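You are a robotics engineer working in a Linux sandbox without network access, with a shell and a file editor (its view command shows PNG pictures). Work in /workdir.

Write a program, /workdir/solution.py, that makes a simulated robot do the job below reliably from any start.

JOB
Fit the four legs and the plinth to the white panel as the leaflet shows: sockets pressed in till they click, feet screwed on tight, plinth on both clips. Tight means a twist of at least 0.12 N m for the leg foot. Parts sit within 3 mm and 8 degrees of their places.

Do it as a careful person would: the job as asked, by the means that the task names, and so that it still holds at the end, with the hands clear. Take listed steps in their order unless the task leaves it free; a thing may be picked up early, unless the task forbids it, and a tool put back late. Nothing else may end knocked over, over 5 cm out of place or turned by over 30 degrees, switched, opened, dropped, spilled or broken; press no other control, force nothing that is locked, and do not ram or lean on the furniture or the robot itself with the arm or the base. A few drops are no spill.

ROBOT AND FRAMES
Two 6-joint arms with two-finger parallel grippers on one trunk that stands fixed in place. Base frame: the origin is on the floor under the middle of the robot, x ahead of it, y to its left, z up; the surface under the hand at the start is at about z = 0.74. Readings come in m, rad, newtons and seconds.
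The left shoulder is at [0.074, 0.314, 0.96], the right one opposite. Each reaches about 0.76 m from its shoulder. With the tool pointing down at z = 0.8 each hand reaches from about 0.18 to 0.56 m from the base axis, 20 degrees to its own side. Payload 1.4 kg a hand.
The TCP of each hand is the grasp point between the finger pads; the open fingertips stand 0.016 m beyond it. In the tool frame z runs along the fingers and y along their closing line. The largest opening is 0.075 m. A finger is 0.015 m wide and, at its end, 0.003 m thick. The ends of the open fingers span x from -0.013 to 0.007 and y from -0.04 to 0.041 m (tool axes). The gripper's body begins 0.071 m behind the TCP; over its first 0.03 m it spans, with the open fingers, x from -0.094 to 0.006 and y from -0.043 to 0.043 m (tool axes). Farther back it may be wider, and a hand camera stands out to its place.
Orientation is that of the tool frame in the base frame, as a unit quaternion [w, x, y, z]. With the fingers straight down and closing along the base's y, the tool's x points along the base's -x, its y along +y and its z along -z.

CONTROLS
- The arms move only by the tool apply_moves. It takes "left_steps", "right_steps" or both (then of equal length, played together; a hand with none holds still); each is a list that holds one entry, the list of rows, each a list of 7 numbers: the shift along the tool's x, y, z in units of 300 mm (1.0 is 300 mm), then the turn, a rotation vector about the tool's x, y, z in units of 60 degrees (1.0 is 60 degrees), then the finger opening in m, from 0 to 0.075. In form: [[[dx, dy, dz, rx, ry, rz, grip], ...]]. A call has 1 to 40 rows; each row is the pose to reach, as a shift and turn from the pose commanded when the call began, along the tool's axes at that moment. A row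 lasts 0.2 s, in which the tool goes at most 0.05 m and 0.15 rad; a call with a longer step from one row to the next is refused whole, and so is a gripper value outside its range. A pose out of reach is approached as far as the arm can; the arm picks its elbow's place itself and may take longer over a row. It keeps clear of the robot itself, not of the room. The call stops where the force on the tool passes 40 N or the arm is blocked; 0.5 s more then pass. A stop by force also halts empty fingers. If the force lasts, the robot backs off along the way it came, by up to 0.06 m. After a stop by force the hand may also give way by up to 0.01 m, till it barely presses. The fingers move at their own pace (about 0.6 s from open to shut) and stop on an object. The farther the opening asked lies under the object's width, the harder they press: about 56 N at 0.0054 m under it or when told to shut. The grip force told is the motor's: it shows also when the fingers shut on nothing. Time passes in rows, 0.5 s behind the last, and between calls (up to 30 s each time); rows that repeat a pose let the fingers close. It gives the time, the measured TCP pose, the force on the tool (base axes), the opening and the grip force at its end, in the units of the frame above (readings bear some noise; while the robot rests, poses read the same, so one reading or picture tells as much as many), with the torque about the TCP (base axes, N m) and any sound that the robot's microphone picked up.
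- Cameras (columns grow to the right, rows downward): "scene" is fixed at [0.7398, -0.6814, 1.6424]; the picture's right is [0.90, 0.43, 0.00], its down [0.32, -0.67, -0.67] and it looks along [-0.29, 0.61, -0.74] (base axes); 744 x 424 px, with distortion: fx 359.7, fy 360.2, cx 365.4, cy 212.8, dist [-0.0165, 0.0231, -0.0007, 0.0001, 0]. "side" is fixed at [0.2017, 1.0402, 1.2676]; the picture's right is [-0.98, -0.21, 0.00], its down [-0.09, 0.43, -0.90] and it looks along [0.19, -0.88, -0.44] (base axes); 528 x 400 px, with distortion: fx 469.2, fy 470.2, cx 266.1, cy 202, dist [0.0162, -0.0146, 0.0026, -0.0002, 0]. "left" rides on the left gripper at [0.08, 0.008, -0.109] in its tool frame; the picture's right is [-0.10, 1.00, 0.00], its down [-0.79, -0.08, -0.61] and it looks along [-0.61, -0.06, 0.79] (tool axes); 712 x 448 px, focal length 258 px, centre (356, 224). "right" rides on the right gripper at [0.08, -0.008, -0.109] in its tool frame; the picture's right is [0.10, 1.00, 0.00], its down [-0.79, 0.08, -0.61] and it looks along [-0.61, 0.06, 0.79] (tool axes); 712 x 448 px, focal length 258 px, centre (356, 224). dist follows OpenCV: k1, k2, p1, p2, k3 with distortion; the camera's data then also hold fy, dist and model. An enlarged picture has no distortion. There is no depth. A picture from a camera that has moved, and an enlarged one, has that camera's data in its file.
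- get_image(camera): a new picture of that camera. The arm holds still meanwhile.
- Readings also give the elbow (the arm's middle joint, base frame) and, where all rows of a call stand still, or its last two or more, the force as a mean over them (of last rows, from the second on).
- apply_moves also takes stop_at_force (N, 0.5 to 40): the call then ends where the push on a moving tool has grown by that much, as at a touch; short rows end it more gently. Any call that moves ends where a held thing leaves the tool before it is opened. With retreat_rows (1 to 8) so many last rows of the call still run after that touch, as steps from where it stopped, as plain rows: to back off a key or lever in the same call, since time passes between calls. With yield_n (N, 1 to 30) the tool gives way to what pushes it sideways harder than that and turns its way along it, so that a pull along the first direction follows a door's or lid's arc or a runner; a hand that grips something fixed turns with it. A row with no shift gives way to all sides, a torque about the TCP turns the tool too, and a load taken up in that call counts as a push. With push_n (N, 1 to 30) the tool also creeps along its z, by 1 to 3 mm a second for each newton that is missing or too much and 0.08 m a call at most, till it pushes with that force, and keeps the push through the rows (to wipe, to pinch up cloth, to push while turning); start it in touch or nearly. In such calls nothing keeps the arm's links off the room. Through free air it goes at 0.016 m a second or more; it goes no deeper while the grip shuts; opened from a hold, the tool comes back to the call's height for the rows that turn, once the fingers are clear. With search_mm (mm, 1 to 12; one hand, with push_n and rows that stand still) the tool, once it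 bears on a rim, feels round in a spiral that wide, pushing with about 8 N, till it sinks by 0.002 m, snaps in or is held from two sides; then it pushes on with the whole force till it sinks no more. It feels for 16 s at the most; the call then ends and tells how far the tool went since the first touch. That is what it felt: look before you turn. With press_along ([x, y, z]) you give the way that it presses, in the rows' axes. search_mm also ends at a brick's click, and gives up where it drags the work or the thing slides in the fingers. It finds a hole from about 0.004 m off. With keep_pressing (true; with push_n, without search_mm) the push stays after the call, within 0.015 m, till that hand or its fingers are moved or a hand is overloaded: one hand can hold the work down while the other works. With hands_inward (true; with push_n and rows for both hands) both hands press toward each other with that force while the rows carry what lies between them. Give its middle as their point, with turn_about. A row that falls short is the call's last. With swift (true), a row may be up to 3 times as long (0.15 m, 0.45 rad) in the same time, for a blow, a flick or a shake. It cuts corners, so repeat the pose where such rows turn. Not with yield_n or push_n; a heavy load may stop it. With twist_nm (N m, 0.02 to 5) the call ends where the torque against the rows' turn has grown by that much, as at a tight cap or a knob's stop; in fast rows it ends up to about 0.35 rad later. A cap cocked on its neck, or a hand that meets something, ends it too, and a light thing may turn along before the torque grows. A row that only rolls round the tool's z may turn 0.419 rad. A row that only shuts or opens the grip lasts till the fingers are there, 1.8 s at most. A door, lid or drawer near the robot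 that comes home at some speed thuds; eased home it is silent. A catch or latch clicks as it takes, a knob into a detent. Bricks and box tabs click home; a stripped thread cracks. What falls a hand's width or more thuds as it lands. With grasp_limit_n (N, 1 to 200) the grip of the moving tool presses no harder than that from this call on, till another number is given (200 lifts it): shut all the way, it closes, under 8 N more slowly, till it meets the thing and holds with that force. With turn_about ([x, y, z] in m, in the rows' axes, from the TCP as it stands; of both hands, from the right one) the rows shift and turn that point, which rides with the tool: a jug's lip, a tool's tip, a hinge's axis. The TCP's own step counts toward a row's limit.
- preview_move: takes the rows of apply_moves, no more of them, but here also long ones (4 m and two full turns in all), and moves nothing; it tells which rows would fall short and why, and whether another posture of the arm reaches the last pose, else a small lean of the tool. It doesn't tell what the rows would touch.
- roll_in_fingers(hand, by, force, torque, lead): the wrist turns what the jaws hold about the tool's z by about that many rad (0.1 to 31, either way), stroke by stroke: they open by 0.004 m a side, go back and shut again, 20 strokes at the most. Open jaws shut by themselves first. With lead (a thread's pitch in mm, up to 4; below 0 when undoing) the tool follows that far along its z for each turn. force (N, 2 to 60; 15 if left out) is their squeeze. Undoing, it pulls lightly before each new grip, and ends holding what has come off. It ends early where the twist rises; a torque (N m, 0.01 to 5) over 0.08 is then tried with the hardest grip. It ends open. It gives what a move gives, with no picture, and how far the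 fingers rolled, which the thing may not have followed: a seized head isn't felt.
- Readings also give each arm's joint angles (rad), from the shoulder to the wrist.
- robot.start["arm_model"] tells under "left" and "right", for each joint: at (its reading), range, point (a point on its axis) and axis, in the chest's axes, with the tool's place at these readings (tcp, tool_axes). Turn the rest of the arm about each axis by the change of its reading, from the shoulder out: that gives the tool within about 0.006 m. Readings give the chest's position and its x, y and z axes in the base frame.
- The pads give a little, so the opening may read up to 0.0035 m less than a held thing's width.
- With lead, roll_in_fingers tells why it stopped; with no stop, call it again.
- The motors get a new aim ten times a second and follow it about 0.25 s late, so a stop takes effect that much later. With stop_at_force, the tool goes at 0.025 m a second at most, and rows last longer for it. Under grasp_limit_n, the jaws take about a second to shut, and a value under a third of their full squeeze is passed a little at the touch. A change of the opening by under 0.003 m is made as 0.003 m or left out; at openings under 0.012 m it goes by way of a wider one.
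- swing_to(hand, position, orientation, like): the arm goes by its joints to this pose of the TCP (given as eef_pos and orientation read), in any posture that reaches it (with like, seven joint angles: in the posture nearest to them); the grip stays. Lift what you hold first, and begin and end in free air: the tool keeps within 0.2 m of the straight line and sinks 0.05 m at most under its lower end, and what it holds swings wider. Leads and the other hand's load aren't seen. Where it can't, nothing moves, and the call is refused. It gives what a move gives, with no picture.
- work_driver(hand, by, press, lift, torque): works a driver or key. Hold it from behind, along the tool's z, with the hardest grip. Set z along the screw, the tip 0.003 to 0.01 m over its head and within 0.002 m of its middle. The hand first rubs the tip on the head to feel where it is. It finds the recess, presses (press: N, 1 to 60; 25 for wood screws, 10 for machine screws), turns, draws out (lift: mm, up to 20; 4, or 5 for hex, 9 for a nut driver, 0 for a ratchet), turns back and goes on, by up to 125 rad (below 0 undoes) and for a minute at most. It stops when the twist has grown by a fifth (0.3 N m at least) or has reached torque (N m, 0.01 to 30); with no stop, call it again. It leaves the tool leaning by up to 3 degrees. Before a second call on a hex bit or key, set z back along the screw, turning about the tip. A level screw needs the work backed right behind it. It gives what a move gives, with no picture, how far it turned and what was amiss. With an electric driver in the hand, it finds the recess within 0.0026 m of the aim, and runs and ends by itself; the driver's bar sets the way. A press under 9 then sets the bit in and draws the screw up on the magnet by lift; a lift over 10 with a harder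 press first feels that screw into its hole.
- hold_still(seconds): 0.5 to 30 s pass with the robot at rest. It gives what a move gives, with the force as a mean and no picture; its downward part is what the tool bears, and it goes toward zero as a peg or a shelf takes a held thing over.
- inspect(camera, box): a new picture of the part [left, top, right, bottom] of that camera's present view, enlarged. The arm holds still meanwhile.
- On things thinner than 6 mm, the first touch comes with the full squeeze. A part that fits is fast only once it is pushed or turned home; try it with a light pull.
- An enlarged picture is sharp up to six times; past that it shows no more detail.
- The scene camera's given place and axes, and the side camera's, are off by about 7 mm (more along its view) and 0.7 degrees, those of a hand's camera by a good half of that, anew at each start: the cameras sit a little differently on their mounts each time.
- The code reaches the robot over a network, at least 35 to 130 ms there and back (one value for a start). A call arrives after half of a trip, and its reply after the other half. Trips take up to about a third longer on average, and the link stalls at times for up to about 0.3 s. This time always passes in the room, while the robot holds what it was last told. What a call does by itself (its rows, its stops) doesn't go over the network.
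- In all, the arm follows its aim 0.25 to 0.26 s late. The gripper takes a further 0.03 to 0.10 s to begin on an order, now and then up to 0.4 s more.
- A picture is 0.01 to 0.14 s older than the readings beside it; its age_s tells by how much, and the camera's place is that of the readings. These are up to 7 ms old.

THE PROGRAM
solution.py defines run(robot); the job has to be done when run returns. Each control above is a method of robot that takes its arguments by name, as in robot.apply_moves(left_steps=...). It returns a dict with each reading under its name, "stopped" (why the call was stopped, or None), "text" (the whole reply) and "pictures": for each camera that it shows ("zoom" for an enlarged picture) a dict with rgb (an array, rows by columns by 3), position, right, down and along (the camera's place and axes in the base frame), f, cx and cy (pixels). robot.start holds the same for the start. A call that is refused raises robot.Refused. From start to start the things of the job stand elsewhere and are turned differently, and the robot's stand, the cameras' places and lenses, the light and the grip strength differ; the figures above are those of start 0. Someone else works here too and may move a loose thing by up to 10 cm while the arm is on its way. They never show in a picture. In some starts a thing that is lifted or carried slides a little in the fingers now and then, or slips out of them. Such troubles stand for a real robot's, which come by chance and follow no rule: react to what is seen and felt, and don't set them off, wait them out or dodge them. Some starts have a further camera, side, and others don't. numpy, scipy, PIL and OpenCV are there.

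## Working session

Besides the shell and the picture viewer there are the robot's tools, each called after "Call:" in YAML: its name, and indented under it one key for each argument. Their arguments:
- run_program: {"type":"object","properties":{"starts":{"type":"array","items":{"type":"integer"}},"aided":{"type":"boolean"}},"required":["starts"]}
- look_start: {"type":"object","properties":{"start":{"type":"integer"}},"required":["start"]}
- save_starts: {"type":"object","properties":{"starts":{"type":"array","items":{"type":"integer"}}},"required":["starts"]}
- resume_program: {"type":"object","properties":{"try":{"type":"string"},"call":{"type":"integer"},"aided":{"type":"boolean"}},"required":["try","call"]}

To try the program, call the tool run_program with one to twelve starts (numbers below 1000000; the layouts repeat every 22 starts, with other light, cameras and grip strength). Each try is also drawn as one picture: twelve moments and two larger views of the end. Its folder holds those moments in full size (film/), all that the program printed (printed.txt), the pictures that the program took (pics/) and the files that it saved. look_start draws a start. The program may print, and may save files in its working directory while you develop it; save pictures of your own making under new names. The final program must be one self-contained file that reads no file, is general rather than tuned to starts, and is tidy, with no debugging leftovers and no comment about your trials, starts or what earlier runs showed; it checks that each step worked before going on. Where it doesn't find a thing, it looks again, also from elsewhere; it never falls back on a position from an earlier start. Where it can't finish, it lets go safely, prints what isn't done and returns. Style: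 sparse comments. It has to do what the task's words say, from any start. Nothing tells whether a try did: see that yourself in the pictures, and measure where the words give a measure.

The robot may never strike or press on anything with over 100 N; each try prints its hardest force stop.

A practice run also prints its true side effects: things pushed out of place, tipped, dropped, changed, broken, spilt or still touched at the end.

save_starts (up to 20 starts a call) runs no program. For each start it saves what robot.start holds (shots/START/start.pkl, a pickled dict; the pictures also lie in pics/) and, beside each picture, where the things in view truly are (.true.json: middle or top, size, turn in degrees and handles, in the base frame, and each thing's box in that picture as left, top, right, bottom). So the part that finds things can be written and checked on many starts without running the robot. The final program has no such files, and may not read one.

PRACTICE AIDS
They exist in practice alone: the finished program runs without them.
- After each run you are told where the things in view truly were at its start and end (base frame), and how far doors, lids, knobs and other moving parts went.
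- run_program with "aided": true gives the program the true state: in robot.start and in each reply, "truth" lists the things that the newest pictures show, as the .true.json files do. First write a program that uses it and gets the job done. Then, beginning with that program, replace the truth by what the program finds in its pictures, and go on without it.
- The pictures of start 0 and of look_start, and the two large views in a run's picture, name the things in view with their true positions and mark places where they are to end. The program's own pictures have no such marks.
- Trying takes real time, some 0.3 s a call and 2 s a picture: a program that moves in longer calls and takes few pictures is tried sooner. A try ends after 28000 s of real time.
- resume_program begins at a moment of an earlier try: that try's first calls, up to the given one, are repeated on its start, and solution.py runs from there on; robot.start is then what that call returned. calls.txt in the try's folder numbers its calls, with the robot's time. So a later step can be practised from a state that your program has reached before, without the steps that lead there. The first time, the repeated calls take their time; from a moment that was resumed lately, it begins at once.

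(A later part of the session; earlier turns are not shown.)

View /tmp/a.png

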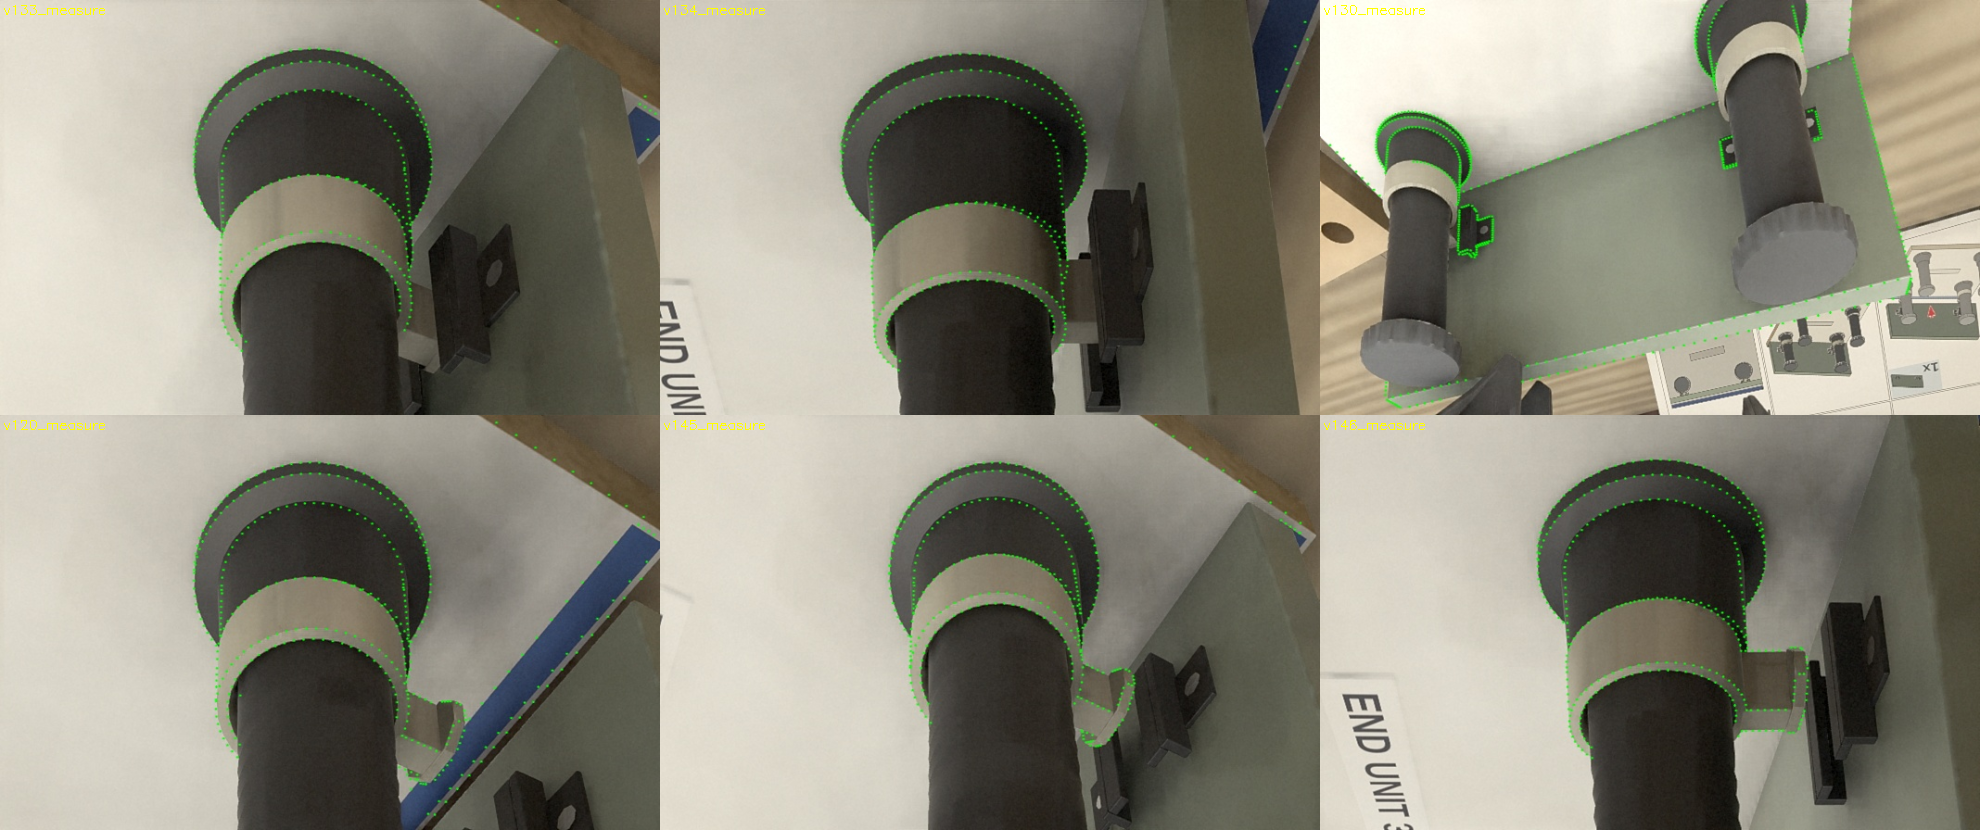

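```bash
cd /workdir; dev/L 062_start22 | awk '/##### tighten \(-95, -100\)/{n++} n==2' | sed '/##### fit_plinth/q' | grep -v "anchor\|swing_to\|drag\|poke\|^trim\|^seated" | cut -c1-150 | head -70; grep -c heard runs/062_start22/log.txt;  grep heard runs/062_start22/log.txt
```

```text
##### tighten (-95, -100) t2083 t2121
tightening 2.36 ('left', 'holder tilt 40', 'turner tilt 56')
sight leg 0.75 107 [ 0.2  0.5 -0.8 -5.7 -3.5 -0. ]
  [v105]
  correct [ 0.5 -0.3 -0.  -7.5  1.7  4.5] [ 1.7 -0.7  5.5 -8.4 -7.7  2.3]
  correct [ 0.1 -0.9  2.3 -9.6  4.   5.1] [  1.   -4.2   4.1  -3.9 -10.7   3.8]
grasp miss [-0.1  0.9 -2.3  9.6 -4.  -5.1] open 0.066
  width 0.0328 0.034
sight leg 0.77 157 [ -0.5   0.2   0.1  -5.5 -13.7   0.1]
  [v106]
  correct [-0.6  0.2  1.1 -0.7 -9.7  1.6] [ 3.7 -7.3  5.3 -4.7 -5.1  3.3]
  correct [-0.9 -0.8 -0.   3.3  0.3  2.9] [-3.1 -3.9  5.6 -2.7  6.6  1.5]
grasp miss [ 0.9  0.8  0.  -3.3 -0.3 -2.9] open 0.074
  #1299 t2166 apply_moves {'grasp_limit_n': 12} 
  width 0.0505 0.051
  twist 0.20 0.39 12 10.4 [4.6 2.1 2.5]
  twist 0.20 0.38 12 12.1 [3.1 0.4 0.6]
  twist 0.18 0.41 12 9.7 [4.4 0.7 1.5]
  #1309 t2185 apply_moves {'grasp_limit_n': 14} 
  twist 0.15 0.33 14 8.4 [4.6 0.1 0.9]
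  #1313 t2192 apply_moves {'grasp_limit_n': 16} 
  twist 0.21 0.45 16 10.2 [7.2 0.6 2.9]
  twist 0.18 0.39 16 11.1 [6.4 0.2 1.7]
  #1321 t2208 apply_moves {'grasp_limit_n': 18} 
  twist 0.23 0.49 18 15.7 [ 6.3 -0.7  2.2]
  twist 0.29 0.54 18 15.4 [ 6.  -1.3  1.1]
  #1329 t2224 apply_moves {'grasp_limit_n': 200} 
== checkpoint 1339 tighten
##### tighten (-95, 100) t2243 t2232
tightening 2.37 ('left', 'holder tilt 40', 'turner tilt 64')
sight leg 0.71 106 [ 0.1 -0.4  0.2 -4.8 -7.1 -0. ]
  [v107]
  correct [ 1.7 -0.7  1.9 -2.6 -3.8 -0.5] [-1.2 -0.7 -8.2  5.2 -2.6 -0.3]
  correct [ 1.3 -0.1  1.5 -4.7 -2.   3.9] [ 1.7 -1.7 -2.9  1.8 -5.1  0.7]
grasp miss [-1.3  0.1 -1.5  4.7  2.  -3.9] open 0.067
  width 0.0328 0.034
route -0.0089 0.0204 3
sight leg 0.63 91 [  0.3   1.3  -0.4  -7.2 -16.8   0.1]
  [v108]
  correct [-2.1  0.5 -1.6 -3.3  5.7  0.2] [ 4.3  1.2  1.2  2.6 -2.5 -4.2]
  correct [-1.   1.3 -0.1 -0.1 -0.4  1. ] [ 3.7  1.6 -2.1  0.1 -2.6 -0.9]
grasp miss [ 1.  -1.3  0.1  0.1  0.4 -1. ] open 0.075
  #1352 t2267 apply_moves {'grasp_limit_n': 12} 
  width 0.0508 0.051
  twist -0.03 0.17 12 14.1 [3.6 0.1 2.6]
  twist 0.18 0.28 12 7.9 [1.9 1.1 1.5]
  #1358 t2279 apply_moves {'grasp_limit_n': 14} 
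  twist 0.25 0.38 14 10.4 [6.2 2.5 3.8]
  twist 0.25 0.31 14 11.7 [7.5 1.5 3.2]
  #1366 t2294 apply_moves {'grasp_limit_n': 200} 
== checkpoint 1375 tighten
##### fit_plinth None t2312 t2303
4
  #141 t177 apply_moves  heard: snap | stopped in row 3 (left hand): the arm was blocked; the commanded pose is now the measured one
  #179 t230 apply_moves  heard: snap
  #216 t290 apply_moves  heard: snap
  #270 t359 apply_moves  heard: snap
```

```bash
cd /workdir; ls; wc -l dev/p*.py dev/h.py; ls runs 2>/dev/null | tail -12
```

```text
dev
pics
runs
shots
solution.py
start0
   183 dev/p1_math.py
   169 dev/p2_shapes.py
   192 dev/p3_vision.py
   361 dev/p4_arm.py
   122 dev/p5_room.py
   304 dev/p6_find.py
    79 dev/p7_grasp.py
   497 dev/p8_job.py
   672 dev/p9_steps.py
    19 dev/plot.py
    72 dev/h.py
  2670 total
056_start39
057_start12
058_start12
059_start12
060_start31
061_start39
062_start22
062_start24
062_start27
062_start28
062_start29
062_start30
```

```bash
cd /workdir/dev; cat p9_steps.py
```

```text
# ---------------------------------------------------------------- the steps

# The palm meets the tube's top before a clip is quite down, so the clip is let go a little higher.
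HOVER, CLIP_DROP = 0.06, 0.02
# How a part enters: its slant in degrees, how far its seat gives way, and the depth that shows it is in (mm).
ENTRIES = {"socket": (8, 0, 3.5), "tube": (5, 0, 3.5), "clip": (-6, 8, 4.2), "foot": (0, 0, 3.5)}
# Offsets (mm, toward the arm and across) at which a part is tried, in three rounds.
TRIES = [[(0, 0), (0, 1.5), (0, -1.5)], [(0, 0), (2, 0), (-2, 0)], [(0, 3), (0, -3), (2, 2), (2, -2), (-2, 2), (-2, -2)]]
THREAD_TURNS = 4.0
# With this grip the turning fingers slip on the foot before its thread is at risk; both hands must feel TIGHT.
TURNING_GRIP, TIGHT = 12, 0.2
PLINTH_WEIGHT = 5.2
# The plinth creeps away from the arm while the panel takes its weight.
CREEP = np.array([1.0, 2.1, 0]) * MM
# Heights of the plinth over the panel: where its rails meet the clips, and where it is brought up to them.
ON_CLIPS, OVER_CLIPS = 0.025, 0.034
# How far before its place the plinth waits, in the air and on the panel.
STAND_OFF, BEFORE_CLIPS = 0.018, 0.013
SIDE_STANDS = [(55, 20, 0.24), (80, 20, 0.24)]
PLINTH_STANDS = [(65, 30, 0.32), (40, 30, 0.33), (15, 35, 0.35)]


class Job(Bench):
    """The steps of the leaflet."""

    def __init__(self, robot):
        super().__init__(robot)
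        self.done = set()

    # Getting a part into its seat.

    def sight_seat(self, arm, kind, hole, anew):
        """Measures the place where the held part has to enter, and the part anew if asked; gives that place."""
        under = SEATS[kind][0]
        support = self.panel if under == "panel" else self.legs[hole][under]
        local = np.r_[hole, 0] * MM if under == "panel" else support.points[:, 2].max() * Z
        mouth = Body("mouth", support.T @ pose(local), [Round(-30, 0, 25, BLACK)])
        view = self.check_hold(arm, mouth) if anew else None
        arm.held.T = arm.T @ arm.hold
        for body in {"panel": [support], "socket": [support, self.panel], "tube": [support]}[under]:
            view = arm.look() if body is self.panel else view or self.close_up(arm, arm.held, mouth)
            view.hidden.append(arm.held)
            seen, others = Body(body.kind, body.T), [other for other in self.near(body) if other is not arm.held]
            spreads = {"panel": [4, 4, 1, 0.3, 0.3, 1], "socket": [4, 4, 1, 0.5, 0.5, 1], "tube": [5, 5, 1, 2, 2, 1]}
            found, count, _ = refine(seen, [view], hinged(seen, mouth.T, spreads[body.kind]), others,
                                     (8, 5, 3, 1.5, 1, 0.7), step=2 * MM)
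            log("seat", body.kind, "%.2f" % found, count, (gap(mouth.T, seen.T @ inv(body.T) @ mouth.T) * 1e3).round(1))
            view.hidden.pop()
            show(view, [seen, arm.held], others, "seat")
            if found > 0.4 and count > 25:
                place = apply(seen.T @ inv(body.T), mouth.T[:3, 3])
                if body is self.panel:
                    self.shift_panel(seen.T)
                else:
                    body.T = seen.T
                return place
        return mouth.T[:3, 3] if not anew or under == "socket" else None

    def hover(self, arm, hole, T):
        """Brings the held part close over its seat, which it would enter at T; gives the seat's measured place."""
        kind = arm.held.kind
        self.travel(arm, arm.joints(nudged(T, HOVER * Z) @ inv(arm.hold)))
        mouth = self.sight_seat(arm, kind, hole, True)
        if mouth is None:
            arm.glide(nudged(T, HOVER / 2 * Z) @ inv(arm.hold), 0.3)
            mouth = self.sight_seat(arm, kind, hole, True)
        if mouth is None:
            raise Trouble(f"the place for the {kind} is not to be seen")
        arm.glide(pose(mouth + 0.014 * Z, T[:3, :3]) @ inv(arm.hold), 0.3)
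        return mouth if kind == "foot" else self.sight_seat(arm, kind, hole, False)

    def enter(self, arm, mouth, R, aside):
        """Tries to get the held part's end into or over the mouth. It is slanted so that its low edge dips, and drawn to the wall."""
        slant, play, depth = ENTRIES[arm.held.kind]
        inward = unit((arm.base - mouth) * [1, 1, 0])
        across, arc = np.cross(Z, inward), arm.rates()[:3, 1]
        target = mouth + (aside[0] - 2 * (slant != 0)) * MM * inward + aside[1] * MM * across
        slanted = turn(across * slant * DEG) @ R
        arm.glide(pose(target + 0.007 * arc / arc[2], slanted) @ inv(arm.hold), 0.2)
        arm.trim(pose(target))
        arm.lower(mouth[2] - 0.006)
        log("  poke", ((arm.tip - mouth) @ np.c_[inward, across, Z] * 1e3).round(1))
        for drag in (0.7, 1.4, 2.1, 2.8, 3.5, 4, 4, 4.5, 5) if slant else (0, 0):
            gone = (arm.tip - target) @ inward
            if arm.tip[2] < mouth[2] - depth * MM or gone > 0.007 + 1.5 * play * MM:
                break
            at = target + max(gone, min(gone + 0.003, play * MM)) * inward
            arm.bear(pose([*at[:2], arm.tip[2] - 0.002], slanted), drag * inward - 2.5 * Z)
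            log("  drag", ((arm.tip - mouth) @ np.c_[inward, across, Z] * 1e3).round(1), arm.force)
        if arm.tip[2] < mouth[2] - depth * MM:
            if arm.held.kind == "socket":
                return True
            for _ in range(3):
                at = arm.tip + (mouth - arm.tip) * (play > 0) / 2
                arm.bear(pose([*at[:2], arm.tip[2] - 0.004], R), -1.5 * Z)
                log("  sink", ((arm.tip - mouth) @ np.c_[inward, across, Z] * 1e3).round(1), arm.force)
                if arm.tip[2] < mouth[2] - 0.008:
                    return True
        arm.ease()
        arm.glide(nudged(arm.T, (mouth[2] + 0.01 - arm.tip[2]) * Z), 0.2)
        return False

    def insert(self, kind, hole, span=0):
        """Fetches a part and gets its end into or onto its seat; gives the arm and the part's pose when home."""
        short = CLIP_DROP * (kind == "clip")
        slide = SEATS[kind][2] * MM - short
        rises = (slide / 2, slide + 0.01, slide + HOVER)
        end = self.options(kind, self.home(kind, hole, short), rises, reserve=0.3)
        arm = self.fetch(kind, ndimage.minimum_filter1d(end, 2 * span + 1, mode="wrap").max(2))
        for tries in TRIES:
            home = self.turned(arm, [self.home(kind, hole, short)], rises, span)
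            self.tried[1:] = [(arm, home @ inv(arm.hold))]
            mouth, R = self.hover(arm, hole, nudged(home, slide * Z)), home[:3, :3]
            for aside in tries:
                if self.enter(arm, mouth, R, aside):
                    arm.held.T, arm.held.fitted, self.legs[hole][kind] = self.home(kind, hole), True, arm.held
                    return arm, pose([*(mouth if kind == "clip" else arm.tip)[:2], mouth[2] - slide], R)
        raise Trouble(f"the {kind} doesn't go in")

    def regrip(self, part, home):
        """Takes hold of a part that is in its seat; gives the arm, and the pose nearest to home that it can bring it to."""
        way = gap(part.T, home)[5]
        for most in np.array([180, 45, 30, 20, 12, 7]) * DEG:
            goal = nudged(home, w=Z * (np.clip(way, -most, most) - way))
            rating = np.min([self.options(part.kind, between(part.T, goal, t), (), part) for t in (0, 0.5, 1)], 0)
            if np.isfinite(rating.max()):
                break
        else:
            raise Trouble(f"the {part.kind} can't be gripped again")
        side, k, heading = np.unravel_index(rating.argmax(), rating.shape)
        arm, (tools, widths) = self.arms[side], grasps(part.kind)
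        log("regrip", arm.side, "%.0f of %.0f" % (np.clip(way, -most, most) / DEG, way / DEG), "%.2f" % rating.max())
        self.park(self.other(arm))
        self.take(arm, part, tools[k, heading], widths[k])
        return arm, pose([*arm.tip[:2], goal[2, 3]], goal[:3, :3])

    def begin(self, kind, hole, span=0):
        if kind in self.legs[hole]:
            return self.regrip(self.legs[hole][kind], self.home(kind, hole))
        return self.insert(kind, hole, span)

    def finish(self, arm, hole, over=0.0):
        """Lets go of the part and sees that it stands in its place, or so far over it."""
        part = arm.held
        arm.ease()
        self.let_go(arm)
        part.T = home = self.home(part.kind, hole, over)
        try:
            self.relook(arm, part)
        except Lost:
            self.measure(arm, part, SIDE_STANDS, [3, 3, 6, 2, 2, 5])
        if part.T[2, 3] - home[2, 3] > 0.004:
            raise Trouble(f"the {part.kind} stands too high")

    def press_in(self, arm, home):
        """Pushes harder and harder on the held socket, and rocks it once, till it clicks."""
        for force in (4, 9, 14, 18, 21, 24, 26, 28, 30, 33, 36):
            for rock in [0 * Z, *ring(4 * (force == 24))]:
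                stopped = arm.bear(pose([*home[:2, 3], arm.tip[2] - MM], turn(rock * 5 * DEG) @ home[:3, :3]), -force * Z)
                log("  press", force, rock.round(), ((arm.tip - home[:3, 3]) * 1e3).round(1), arm.force)
                if arm.held.clicked or stopped and not rock.any():
                    return

    def sight_socket(self, arm, hole):
        """Measures a socket that hasn't clicked; tells whether it is right down all the same."""
        socket = self.legs[hole]["socket"]
        socket.T = self.home("socket", hole, 0.003)
        self.measure(arm, socket, SIDE_STANDS, [2, 2, 4, 6, 6, 0.1], [nudged(socket.T, w=way * 8 * DEG) for way in ring(6)])
        log("socket off", (gap(self.home("socket", hole), socket.T) * 1e3).round(1))
        return socket.T[2, 3] - self.home("socket", hole)[2, 3] < 1.5 * MM and lean(socket.T) < 2 * DEG

    def fit_socket(self, hole):
        for again in range(3):
            arm, home = self.begin("socket", hole)
            self.press_in(arm, home)
            if arm.held.clicked:
                arm.bear(home, -2 * Z)
                return self.finish(arm, hole)
            arm.ease()
            self.let_go(arm)
            if self.sight_socket(arm, hole) and again:
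                return None
        raise Trouble("the socket didn't click")

    def slide_home(self, arm, home, force):
        arm.glide(nudged(home, 0.002 * Z) @ inv(arm.hold), 0.22)
        log("  slid", ((arm.tip - home[:3, 3]) * 1e3).round(1), arm.force)
        for push in (force, 2 * force, 3 * force):
            arm.bear(pose([*home[:2, 3], min(arm.tip[2], home[2, 3] + 0.004) - MM], home[:3, :3]), -push * Z)
            log("  press", ((arm.tip - home[:3, 3]) * 1e3).round(1), arm.force)
            if arm.tip[2] < home[2, 3] + MM:
                break

    def fit_tube(self, hole):
        arm, home = self.begin("tube", hole)
        self.slide_home(arm, home, 6)
        self.finish(arm, hole)

    def fit_clip(self, hole):
        arm, home = self.begin("clip", hole)
        self.slide_home(arm, home, 2)
        self.finish(arm, hole)
        self.align_clip(hole)

    def sight_clip(self, arm, hole):
        """How far the clip's tab is turned away from the plinth's place."""
        clip, home = self.legs[hole]["clip"], self.home("clip", hole)
        clip.T = pose(home[:3, 3], turn(Z * turn_of(clip.T)[2]))
        self.measure(arm, clip, SIDE_STANDS, [1.5, 1.5, 1.5, 1, 1, 15], [nudged(home, w=Z * by * DEG) for by in range(-90, 91, 18)])
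        log("clip off", gap(home, clip.T)[5] / DEG)
        return abs(gap(home, clip.T)[5])

    def align_clip(self, hole):
        """Turns the clip's tab toward the plinth's place, in several goes if there is little room."""
        clip, looker, allowed = self.legs[hole]["clip"], self.arms[hole[1] < 0], [2, 2, 2.5, 6]
        for _ in range(16):
            self.park(self.other(looker))
            off = self.sight_clip(looker, hole) / DEG
            if off < allowed[0] or off < 6 and not np.isfinite(self.options("clip", clip.T, (), clip).max()):
                return
            if off < 12 and len(allowed) > 1:
                allowed.pop(0)
            arm, clip.T = self.regrip(clip, self.home("clip", hole))
            arm.glide(nudged(clip.T, 0.002 * Z) @ inv(arm.hold), 0.2)
            arm.ease()
            self.let_go(arm)
        raise Trouble("the clip doesn't point at the plinth's place")

    # Screwing.

    def swing(self, arm, frame, start, end, push=None):
        """Leads the hand round the frame's axis from one heading to another."""
        headings = np.linspace(start, end, int(abs(end - start) / 8) + 2)[1:]
        path = arm.joints(np.array([frame @ pose(R=turn(Z * heading * DEG)) for heading in headings]) @ inv(arm.hold))
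        arm.follow(path, 1.0 if push is None else 0.9, push=push)

    def take_foot(self, arm, hole, tool, heading, approach, limit=FULL_GRIP):
        """Grips the foot on its tube; gives the frame to turn it about."""
        foot = self.legs[hole]["foot"]
        self.take(arm, foot, pose(R=turn(Z * heading * DEG)) @ tool, 0.051, approach, limit)
        arm.hold = inv(tool)
        return pose(foot.T[:3, 3], self.panel.T[:3, :3])

    def plan_run_in(self, hole):
        """The hand and grasp that turn the foot best, and the headings between which they do."""
        tools, bodies = self.home("foot", hole) @ FOOT_TURNS, self.bodies(*self.legs[hole].values()) + FIXTURES
        rating = np.array([ratings(arm, tools, 0.051, bodies, (THREAD,), 0.25) for arm in self.arms])
        spans = range(2, 9)
        rating = np.array([ndimage.minimum_filter1d(rating, 2 * span + 1, mode="wrap") + 0.8 * np.log(span) for span in spans])
        if not np.isfinite(rating.max()):
            raise Trouble("no hand finds room to turn the foot")
        span, side, row, heading = np.unravel_index(rating.argmax(), rating.shape)
        log("run in", self.arms[side].side, "tilt", 8 * row, "span", 20 * spans[span], "%.2f" % rating.max())
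        return self.arms[side], FOOT_TURNS[row, 0], 10 * (heading + spans[span]), 10 * (heading - spans[span])

    def fit_foot(self, hole):
        """Sets a foot into its tube and runs it in; the push keeps the tube from turning along."""
        if "foot" not in self.legs[hole]:
            arm, home = self.insert("foot", hole, 2)
            arm.glide(nudged(home, THREAD * Z) @ inv(arm.hold), 0.2)
            self.swing(arm, nudged(home, THREAD * Z), 0, -20, -6 * Z)
            log("  rests", ((arm.tip - home[:3, 3]) * 1e3).round(1), arm.force)
            self.finish(arm, hole, THREAD)
        arm, tool, start, end = self.plan_run_in(hole)
        self.park(self.other(arm))
        frame, floor = self.take_foot(arm, hole, tool, start, APPROACH), self.home("foot", hole)[2, 3]
        strokes = int(np.ceil(THREAD_TURNS * 360 / (start - end)))
        end, top = start - THREAD_TURNS * 360 / strokes, frame[2, 3]
        for done in range(strokes):
            if done:
                arm.work_fingers(0.067)
                self.swing(arm, frame, end, start)
                arm.work_fingers(0.0)
            if abs(arm.width - 0.05) > 0.004:
< truncated lines 277-360 >
... / 8 - np.cross(w, lever), w)
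        return T

    def place_worth(self, T, reach):
        """What reach makes of the panel at T, less a charge for lying far from its first place or close to other things."""
        moved = gap(self.table, T)
        excess = max(norm(moved[:3]) / 0.041, norm(moved[3:]) / (20 * DEG), 1) - 1
        if excess > 0.1:
            return -np.inf
        room = clearance(apply(T, self.panel.points)[None], 0.0, self.unfitted(), 0.018, False)[0]
        return reach(T) - 4 * excess - 30 * (0.018 - room) - 9 * (room < 0.002)

    def plan_draw(self, reach):
        """The hand, leg, grasp and pull that bring the panel to where reach rates it best; None if there is no gain."""
        best, plan = reach(self.panel.T) + 0.4, None
        pulls = square_grid(np.arange(-70, 41, 10), np.arange(-45, 46, 5)).reshape(-1, 3) * MM
        options = [(self.place_worth(self.drawn(hole, pull), reach) - 3 * norm(pull) - 0.3 * (hole in FAR), hole, pull)
                   for hole, pull in itertools.product(HOLES, pulls)]
        for value, hole, pull in sorted(options, key=lambda option: -option[0]):
            if value <= best:
                break
            tools = self.legs[hole]["tube"].T @ TUBE_HOLDS
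            ends = ((tools, self.bodies(self.legs[hole]["tube"]) + FIXTURES),
                    (self.drawn(hole, pull) @ inv(self.panel.T) @ tools, self.unfitted()))
            rating = np.array([np.min([ratings(arm, at, 0.034, near, (), 0.2, FROM_THE_SIDE) for at, near in ends], 0)
                               - self.doubts(arm, tools) - 20 * TUBE_HOLDS[..., 2, 3] for arm in self.arms])
            if np.isfinite(rating.max()):
                side, *at = np.unravel_index(rating.argmax(), rating.shape)
                log("draw", "%.2f -> %.2f" % (best - 0.4, value), self.arms[side].side, hole, pull, gap(self.table, self.drawn(hole, pull)))
                return self.arms[side], hole, TUBE_HOLDS[tuple(at)], pull
        return None

    def plan_detour(self, reach):
        """The next pull toward a good place for the panel that no single pull gets it to."""
        def apart(A, B):
            return norm(apply(A, self.panel.points) - apply(B, self.panel.points)).mean()

        places = [nudged(self.table, shift * MM, Z * angle * DEG) for angle in range(-18, 19, 4)
                  for shift in square_grid(np.arange(-40, 21, 8), np.arange(-32, 33, 8)).reshape(-1, 3)]
        worth, goal = max(((self.place_worth(T, reach) - 15 * apart(T, self.panel.T), T) for T in places), key=lambda place: place[0])
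        log("detour", "%.2f" % worth, gap(self.table, goal))
        return self.plan_draw(lambda T: -100 * apart(T, goal)) if np.isfinite(worth) else None

    def draw_panel(self, arm, hole, tool, pull):
        """Slides the panel a little by one of its legs."""
        self.park(self.other(arm))
        self.take(arm, self.legs[hole]["tube"], tool, 0.034, FROM_THE_SIDE)
        start, goal = arm.tip, self.drawn(hole, pull) @ inv(self.panel.T) @ arm.T
        for force in np.arange(2.5, 13, 0.8):
            arm.glide(goal, 0.2, force * unit(pull) - 4 * Z)
            log("  drawn", force, (arm.tip - start) * 1e3, arm.force)
            if (arm.tip - start - pull) @ unit(pull) > -0.005:
                break
        self.shift_panel(self.drawn(hole, (arm.tip - start) * [1, 1, 0]))
        arm.ease()
        self.let_go(arm)
        self.settle(hole)
        views = [self.view(arm, self.panel.T[:3, 3], aside, 18, 0.4) for aside in (-35, 0, 35)]
        self.find_panel([view for view in views if view])

    def draw_nearer(self, reach):
        for _ in range(6):
            plan = self.plan_draw(reach) or reach(self.panel.T) == -np.inf and self.plan_detour(reach)
            if not plan:
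                break
            self.draw_panel(*plan)

    def carry(self, arm, goal):
        """Carries the plinth upright to the goal, by way of a place beside it if the straight way is too close."""
        start, bodies, best = arm.T @ arm.hold, self.around(arm), (-np.inf,)
        for out, aside in itertools.product((0, 0.02, 0.04), (0, -0.05, -0.1, -0.15)):
            via = goal @ pose([out, -aside * arm.sign, 0.006]) @ inv(arm.hold)
            path = np.vstack([arm.line(via), arm.line(goal @ inv(arm.hold), via)])
            if slack(path).min() > 0:
                room = min(clearance(carried(arm, path, arm.held, arm.hold), 0.0, bodies).min(),
                           clearance(*arm_cloud(arm, path, arm.width), bodies).min())
                best = max(best, (min(room, 0.015) - 0.01 * (out - aside), path), key=lambda way: way[0])
        log("carry", best[0])
        if best[0] < 0.002:
            raise Trouble("the plinth finds no free way")
        arm.follow(best[1], 0.35)

    def hang(self, arm, T, rise=0.0):
        """Brings the plinth to where the shoulder alone would lower it by rise onto T."""
        arc = arm.rates()[:, 1]
        T = nudged(T, *(rise * arc / arc[2]).reshape(2, 3)) @ inv(arm.hold)
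        arm.glide(T, 0.15)
        arm.correct(T, 0.0025, 5)

    def sight_plinth(self, arm, plinth):
        """Measures the plinth with the other hand's camera; gives how far it is off its place, in the panel's axes."""
        if arm.held:
            plinth.T = arm.T @ arm.hold
        guesses = [plinth.T @ pose(shift) for shift in ring(4) * [0.015, 0.011, 0]]
        self.measure(self.other(arm), plinth, PLINTH_STANDS, [6, 6, 5, 3, 2, 2], guesses)
        arm.hold = inv(arm.T) @ plinth.T
        log("plinth off", self.plinth_off(plinth.T)[:3] * 1e3, self.plinth_off(plinth.T)[3:] / DEG)
        return self.plinth_off(plinth.T)

    def plinth_off(self, T):
        return gap(pose(), inv(self.home("plinth")) @ T)

    def on_panel(self, T):
        return norm(self.plinth_off(T)[:2]) < 0.04

    def on_clips(self, T):
        return (abs(self.plinth_off(T)[[0, 1, 2, 5]]) < [0.0045, 0.009, ON_CLIPS - 0.007, 2.5 * DEG]).all()

    def plinth_starts(self):
        """The plinth, and the ratings by arm and grasp for lifting it."""
        if not self.loose("plinth"):
            raise Lost("the plinth is not to be seen")
        plinth = self.loose("plinth")[0]
        return plinth, self.options("plinth", plinth.T, (0.06,), plinth)[..., 0]

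    def take_plinth(self):
        (plinth, start), end = self.plinth_starts(), self.plinth_ways(self.panel.T)
        if self.on_panel(plinth.T):
            start = end
        rating = np.minimum(start, end) + 0.1 * (start + end)
        if not np.isfinite(rating.max()):
            raise Trouble("the plinth can't be brought to its place")
        side, k = np.unravel_index(rating.argmax(), rating.shape)
        arm, (tools, widths) = self.arms[side], grasps("plinth")
        log("plinth grasp", arm.side, k, start[side, k], end[side, k])
        self.park(self.other(arm))
        self.take(arm, plinth, tools[k, 0], widths[k], FROM_THE_SIDE if start is end else APPROACH)
        arm.load, arm.way_out = PLINTH_WEIGHT, FROM_THE_SIDE
        return arm

    def slide_on(self, arm, aside):
        """Tries to lower the plinth's rails over both clips."""
        home = self.home("plinth")
        tabs = [apply(inv(home) @ self.legs[hole]["clip"].T, 0.029 * X)[1] for hole in FAR]
        target = home @ pose([-0.001, np.mean(tabs) + aside * MM, ON_CLIPS])
        self.hang(arm, target @ pose(0.002 * X), 0.009)
        arm.trim(target, (0, 2))
        log("  trimmed", (apply(inv(home), arm.tip) * 1e3).round(1), gap(home, arm.T @ arm.hold)[3:] / DEG)
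        arm.lower(target[2, 3] - 0.012, 2)
        log("  lowered", (apply(inv(home), arm.tip) * 1e3).round(1), arm.force)
        if arm.tip[2] < target[2, 3] - 0.007:
            self.sight_plinth(arm, arm.held)
            if self.on_clips(arm.held.T):
                return True
        arm.ease()
        arm.lower(target[2, 3] + 0.009)
        return False

    def engage(self, arm):
        """Lifts the plinth and brings it down on the clips."""
        T, hover = arm.T, self.home("plinth") @ pose([STAND_OFF, 0, OVER_CLIPS])
        level = max(arm.tip[2] + 0.03, TABLE + 0.065) - arm.tip[2]
        for rise in (0.75 * level, level):
            arm.glide(nudged(T, rise * Z), 0.15)
            arm.weigh()
        self.carry(arm, hover)
        arm.weigh()
        for again, offsets in enumerate(((0, 1.8, -1.8), (0, -1, 1), (0, 3, -3))):
            self.hang(arm, hover)
            if again and max(self.sight_clip(self.other(arm), hole) for hole in FAR) > 6 * DEG:
                raise Trouble("a clip has turned")
            self.sight_plinth(arm, arm.held)
            checkpoint(self, arm.robot, "hover")
            if any(self.slide_on(arm, aside) for aside in offsets):
                return
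        raise Trouble("the plinth doesn't go onto the clips")

    def stand(self, arm, T):
        """Sets the held plinth down at T."""
        self.hang(arm, T, 0.005)
        arm.trim(T, (0, 2))
        log("  trimmed", (apply(inv(T), arm.tip) * 1e3).round(1), gap(T, arm.T @ arm.hold)[3:] / DEG)
        arm.lower(T[2, 3] - 0.002, 3)
        log("  lowered", (apply(inv(T), arm.tip) * 1e3).round(1), arm.force)
        arm.unload()
        log("  stood", (apply(inv(T), arm.tip) * 1e3).round(1), arm.force)
        self.let_go(arm)

    def stand_before_clips(self, arm):
        T, hover = arm.T @ arm.hold, self.home("plinth") @ pose([STAND_OFF, 0, OVER_CLIPS])
        self.hang(arm, nudged(T, max(hover[2, 3] - T[2, 3], 0) * Z))
        (self.hang if self.on_panel(T) else self.carry)(arm, hover)
        self.stand(arm, self.home("plinth") @ pose(BEFORE_CLIPS * X))

    def in_rail(self, plinth, hole):
        """Whether the head of this leg's clip is seen to lie in the plinth's rail."""
        looker = self.arms[hole[1] < 0]
        self.park(self.other(looker))
        turned = self.sight_clip(looker, hole)
        head = apply(inv(plinth.T) @ self.legs[hole]["clip"].T, 0.033 * X)
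        log("  head", head * 1e3)
        return turned < 9 * DEG and head[0] > -0.0065 and abs(head[1] - hole[1] * MM) < 0.005

    def fit_plinth(self, _=None):
        (plinth, start), missed = self.plinth_starts(), np.zeros(3)
        if self.on_panel(plinth.T):
            self.sight_plinth(self.arms[self.plinth_ways(self.panel.T).max(1).argmax()], plinth)
        else:
            self.draw_nearer(lambda T: (self.plinth_ways(T) + np.minimum(start, 0)).max())
        if not self.on_clips(plinth.T):
            for hole in FAR:
                self.align_clip(hole)
            checkpoint(self, self.arms[0].robot, "drawn")
        for allowed in (2.0, 2.2, 2.4, 2.6):
            engaged = self.on_clips(plinth.T)
            arm = self.take_plinth()
            if engaged:
                self.hang(arm, self.home("plinth"), 0.008)
                self.sight_plinth(arm, plinth)
            else:
                self.engage(arm)
            self.stand(arm, self.home("plinth") @ pose(-missed - CREEP * [1, -arm.sign, 0]))
            off = self.sight_plinth(arm, plinth)
            if not all(self.in_rail(plinth, hole) for hole in FAR):
                self.stand_before_clips(self.take_plinth())
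                raise Trouble("a clip has missed its rail")
            if norm(off[:2]) + max(off[2] - 0.002, 0) < allowed * MM and abs(off[3:]).max() < 3 * DEG:
                return
            missed = np.clip(missed + 0.5 * off[:3] * [1, 1, 0], -0.002, 0.002)
        raise Trouble("the plinth doesn't stand in its place")

    # The whole job.

    def open_steps(self):
        """The steps still to do, in the leaflet's order; one whose part has gone is open again."""
        steps = [(name, hole) for name, _, holes in STEPS for hole in holes]
        self.done -= {(name, hole) for name, kind, holes in STEPS for hole in holes if hole and kind not in self.legs[hole]}
        return [step for step in steps if step not in self.done]

    def free(self, arm):
        """Empties the hand without dropping anything."""
        part = arm.held
        if part is None or part.fitted:
            if part:
                arm.ease()
            return self.let_go(arm)
        part.T = arm.T @ arm.hold
        if part.kind != "plinth":
            return self.set_down(arm, *self.stopovers(part))
        rest = next(body.T for body in self.things if body.kind == "rest")
        if self.on_clips(part.T):
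            self.stand(arm, self.home("plinth"))
        elif norm(gap(part.T, rest)[:3]) < 0.02:
            self.stand(arm, rest)
        else:
            self.stand_before_clips(arm)

    def withdraw(self):
        for arm in self.arms:
            self.free(arm)
        for arm in self.arms:
            self.park(arm)

    def give_up(self, arm):
        """Lowers whatever the hand still holds till it rests on something, and lets go."""
        while arm.held and not arm.held.fitted and arm.tip[2] > TABLE:
            level = arm.tip[2]
            arm.glide(nudged(arm.T, -0.015 * Z), 0.2)
            if arm.tip[2] > level - 0.006:
                break
        self.let_go(arm)
        self.park(arm)


STEPS = [("fit_socket", "socket", HOLES), ("fit_tube", "tube", HOLES), ("fit_clip", "clip", FAR),
         ("fit_foot", "foot", HOLES), ("tighten", "foot", HOLES), ("fit_plinth", "plinth", [None])]
FAULTS = (Trouble, ArithmeticError, ValueError, LookupError, cv2.error)


def describe(name, hole):
    place = f" ({'far' if hole in FAR else 'near'} {'left' if hole[1] > 0 else 'right'} leg)" if hole else ""
    return name.replace("_", " ") + place


def work(job, unsure=True):
    failures = collections.Counter()
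    while steps := job.open_steps():
        name, hole = step = steps[0]
        try:
            if unsure:
                job.withdraw()
                job.take_stock()
                unsure = False
                checkpoint(job, job.arms[0].robot, "stock")
                continue
            log("#####", name, hole, "t%.0f" % job.arms[0].reply["clock"], "t%.0f" % job.arms[1].reply["clock"])
            job.tried = []
            getattr(job, name)(hole)
            job.done.add(step)
            checkpoint(job, job.arms[0].robot, name)
        except FAULTS as fault:
            print(f"{describe(*step)}: {fault}")
            log("!!!!!", traceback.format_exc()[-900:] if not isinstance(fault, Trouble) else fault)
            snapshot(job)
            job.failed += job.tried
            job.tried, unsure = [], True
            failures[step] += 1
            if failures[step] > MOST_FAILURES:
                break
    for clear in (job.withdraw, *(functools.partial(job.give_up, arm) for arm in job.arms)):
        try:
            clear()
        except FAULTS as fault:
            print(f"clearing the hands: {fault}")
    left = [describe(*step) for step in job.open_steps()]
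    print("Not done: " + ", ".join(left) if left else "All steps are done.")


MOST_FAILURES = 6


def run(robot):
    work(Job(robot))
```

```bash
cd /workdir/dev; sed -n 272,365p p9_steps.py
```

```text
            if done:
                arm.work_fingers(0.067)
                self.swing(arm, frame, end, start)
                arm.work_fingers(0.0)
            if abs(arm.width - 0.05) > 0.004:
                raise Lost("the fingers missed the foot")
            frame[2, 3] = max(top - THREAD * (done + 1) / strokes, floor)
            self.swing(arm, frame, start, end, -9 * Z)
            log("  stroke", ((arm.tip - frame[:3, 3]) * 1e3).round(1), arm.force, arm.twist, arm.width)
        self.let_go(arm)
        self.legs[hole]["foot"].T = self.home("foot", hole)

    def plan_tightening(self, hole):
        """A rating; the hand that holds the tube and its grasp; the grasp of the other hand and its middle heading."""
        leg, best = self.legs[hole], (-np.inf,)
        holds, turns = self.home("tube", hole) @ TUBE_HOLDS, self.home("foot", hole) @ FOOT_TURNS
        for holder in self.arms:
            turner = self.other(holder)
            first = ratings(holder, holds, 0.034, self.bodies(leg["tube"]) + FIXTURES, (), 0.2, FROM_THE_SIDE)
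            first -= self.doubts(holder, holds)
            for at in zip(*np.unravel_index(np.argsort(-first, None), first.shape)):
                if first[at] > best[0] - 0.5:
                    bodies = self.bodies(*leg.values()) + FIXTURES + as_obstacle(holder, holder.joints(holds[at]), 0.04)
                    second = ratings(turner, turns, 0.051, bodies, (), 0.2, FROM_THE_SIDE) - self.doubts(turner, turns)
                    second = ndimage.minimum_filter1d(second, 5, mode="wrap")
                    row, heading = np.unravel_index(second.argmax(), second.shape)
                    value = min(first[at], second.max()) + 0.1 * (first[at] + second.max())
                    if value > best[0]:
                        best = value, holder, TUBE_HOLDS[at], FOOT_TURNS[row, 0], 10 * heading
        log("tightening", "%.2f" % best[0], best[1:] and (best[1].side, "holder tilt %.0f" % (np.arccos(-best[2][2, 2]) / DEG), "turner tilt %.0f" % (np.arccos(-best[3][2, 2]) / DEG)))
        return best

    def settle(self, hole):
        for kind in {"tube", "foot"} & set(self.legs[hole]):
            self.legs[hole][kind].T = self.home(kind, hole)

    def tighten(self, hole):
        """One hand holds the tube and feels the twist, while the other turns the foot till its fingers slip."""
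        self.settle(hole)
        value, *plan = self.plan_tightening(hole)
        if value < 1:
            self.draw_nearer(lambda T: -np.abs(apply(T, np.r_[hole, 0] * MM)) @ [15, 45, 0])
            value, *plan = self.plan_tightening(hole)
        if not plan:
            raise Trouble("the hands find no room to tighten the foot")
        holder, hold, tool, middle = plan
        turner = self.other(holder)
        self.park(turner)
        self.take(holder, self.legs[hole]["tube"], hold, 0.034, FROM_THE_SIDE)
        frame = self.take_foot(turner, hole, tool, middle + 20, FROM_THE_SIDE, TURNING_GRIP)
        holder.note(turner.reply)
        unloaded, felt, grip = holder.twist, [], TURNING_GRIP
        while len(felt) < 50:
            self.swing(turner, frame, middle + 20, middle - 20)
            holder.note(turner.reply)
            felt.append(min(unloaded - holder.twist, turner.twist))
            log("  twist %.2f %.2f" % (unloaded - holder.twist, turner.twist), grip, turner.reply[turner.side + "_finger_force"], ((turner.tip - frame[:3, 3]) * 1e3).round(1))
            if len(felt) > 1 and min(felt[-2:]) > TIGHT:
                break
            if len(felt) > 1 and TIGHT / 3 < felt[-1] < TIGHT:
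                grip = min(grip + 2, 2 * TURNING_GRIP)
            turner.work_fingers(0.067, grip)
            self.swing(turner, frame, middle - 20, middle + 20)
            turner.work_fingers(0.0, grip)
        else:
            raise Trouble("the foot doesn't get tight")
        for arm in (turner, holder):
            self.let_go(arm)
            self.park(arm)
        self.settle(hole)

    # The plinth.

    def plinth_ways(self, panel):
        """Ratings by arm and grasp for bringing the plinth onto its clips, with the panel at this pose."""
        tools, widths = grasps("plinth")
        change, home = panel @ inv(self.panel.T), self.home("plinth")
        bodies = FIXTURES + [Body(part.kind, change @ part.T) for part in self.fitted() if part.kind != "plinth"]
        poses = np.array([change @ home @ T @ tools for T in (pose(), pose([STAND_OFF, 0, OVER_CLIPS]))])
        return np.array([np.min([ratings(arm, T, widths, bodies, (), 0.2, FROM_THE_SIDE) for T in poses], 0)
                         for arm in self.arms])[..., 0]

    def drawn(self, hole, pull):
        """Where the panel slides to when the leg in this hole is drawn so far."""
        T = self.panel.T
        for _ in range(8):
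            lever = T[:3, :3] @ np.r_[hole, 0] * MM
            w = np.cross(lever, pull / 8) / (0.16 ** 2 + lever @ lever)
            T = nudged(T, pull / 8 - np.cross(w, lever), w)
        return T

    def place_worth(self, T, reach):
        """What reach makes of the panel at T, less a charge for lying far from its first place or close to other things."""
        moved = gap(self.table, T)
```

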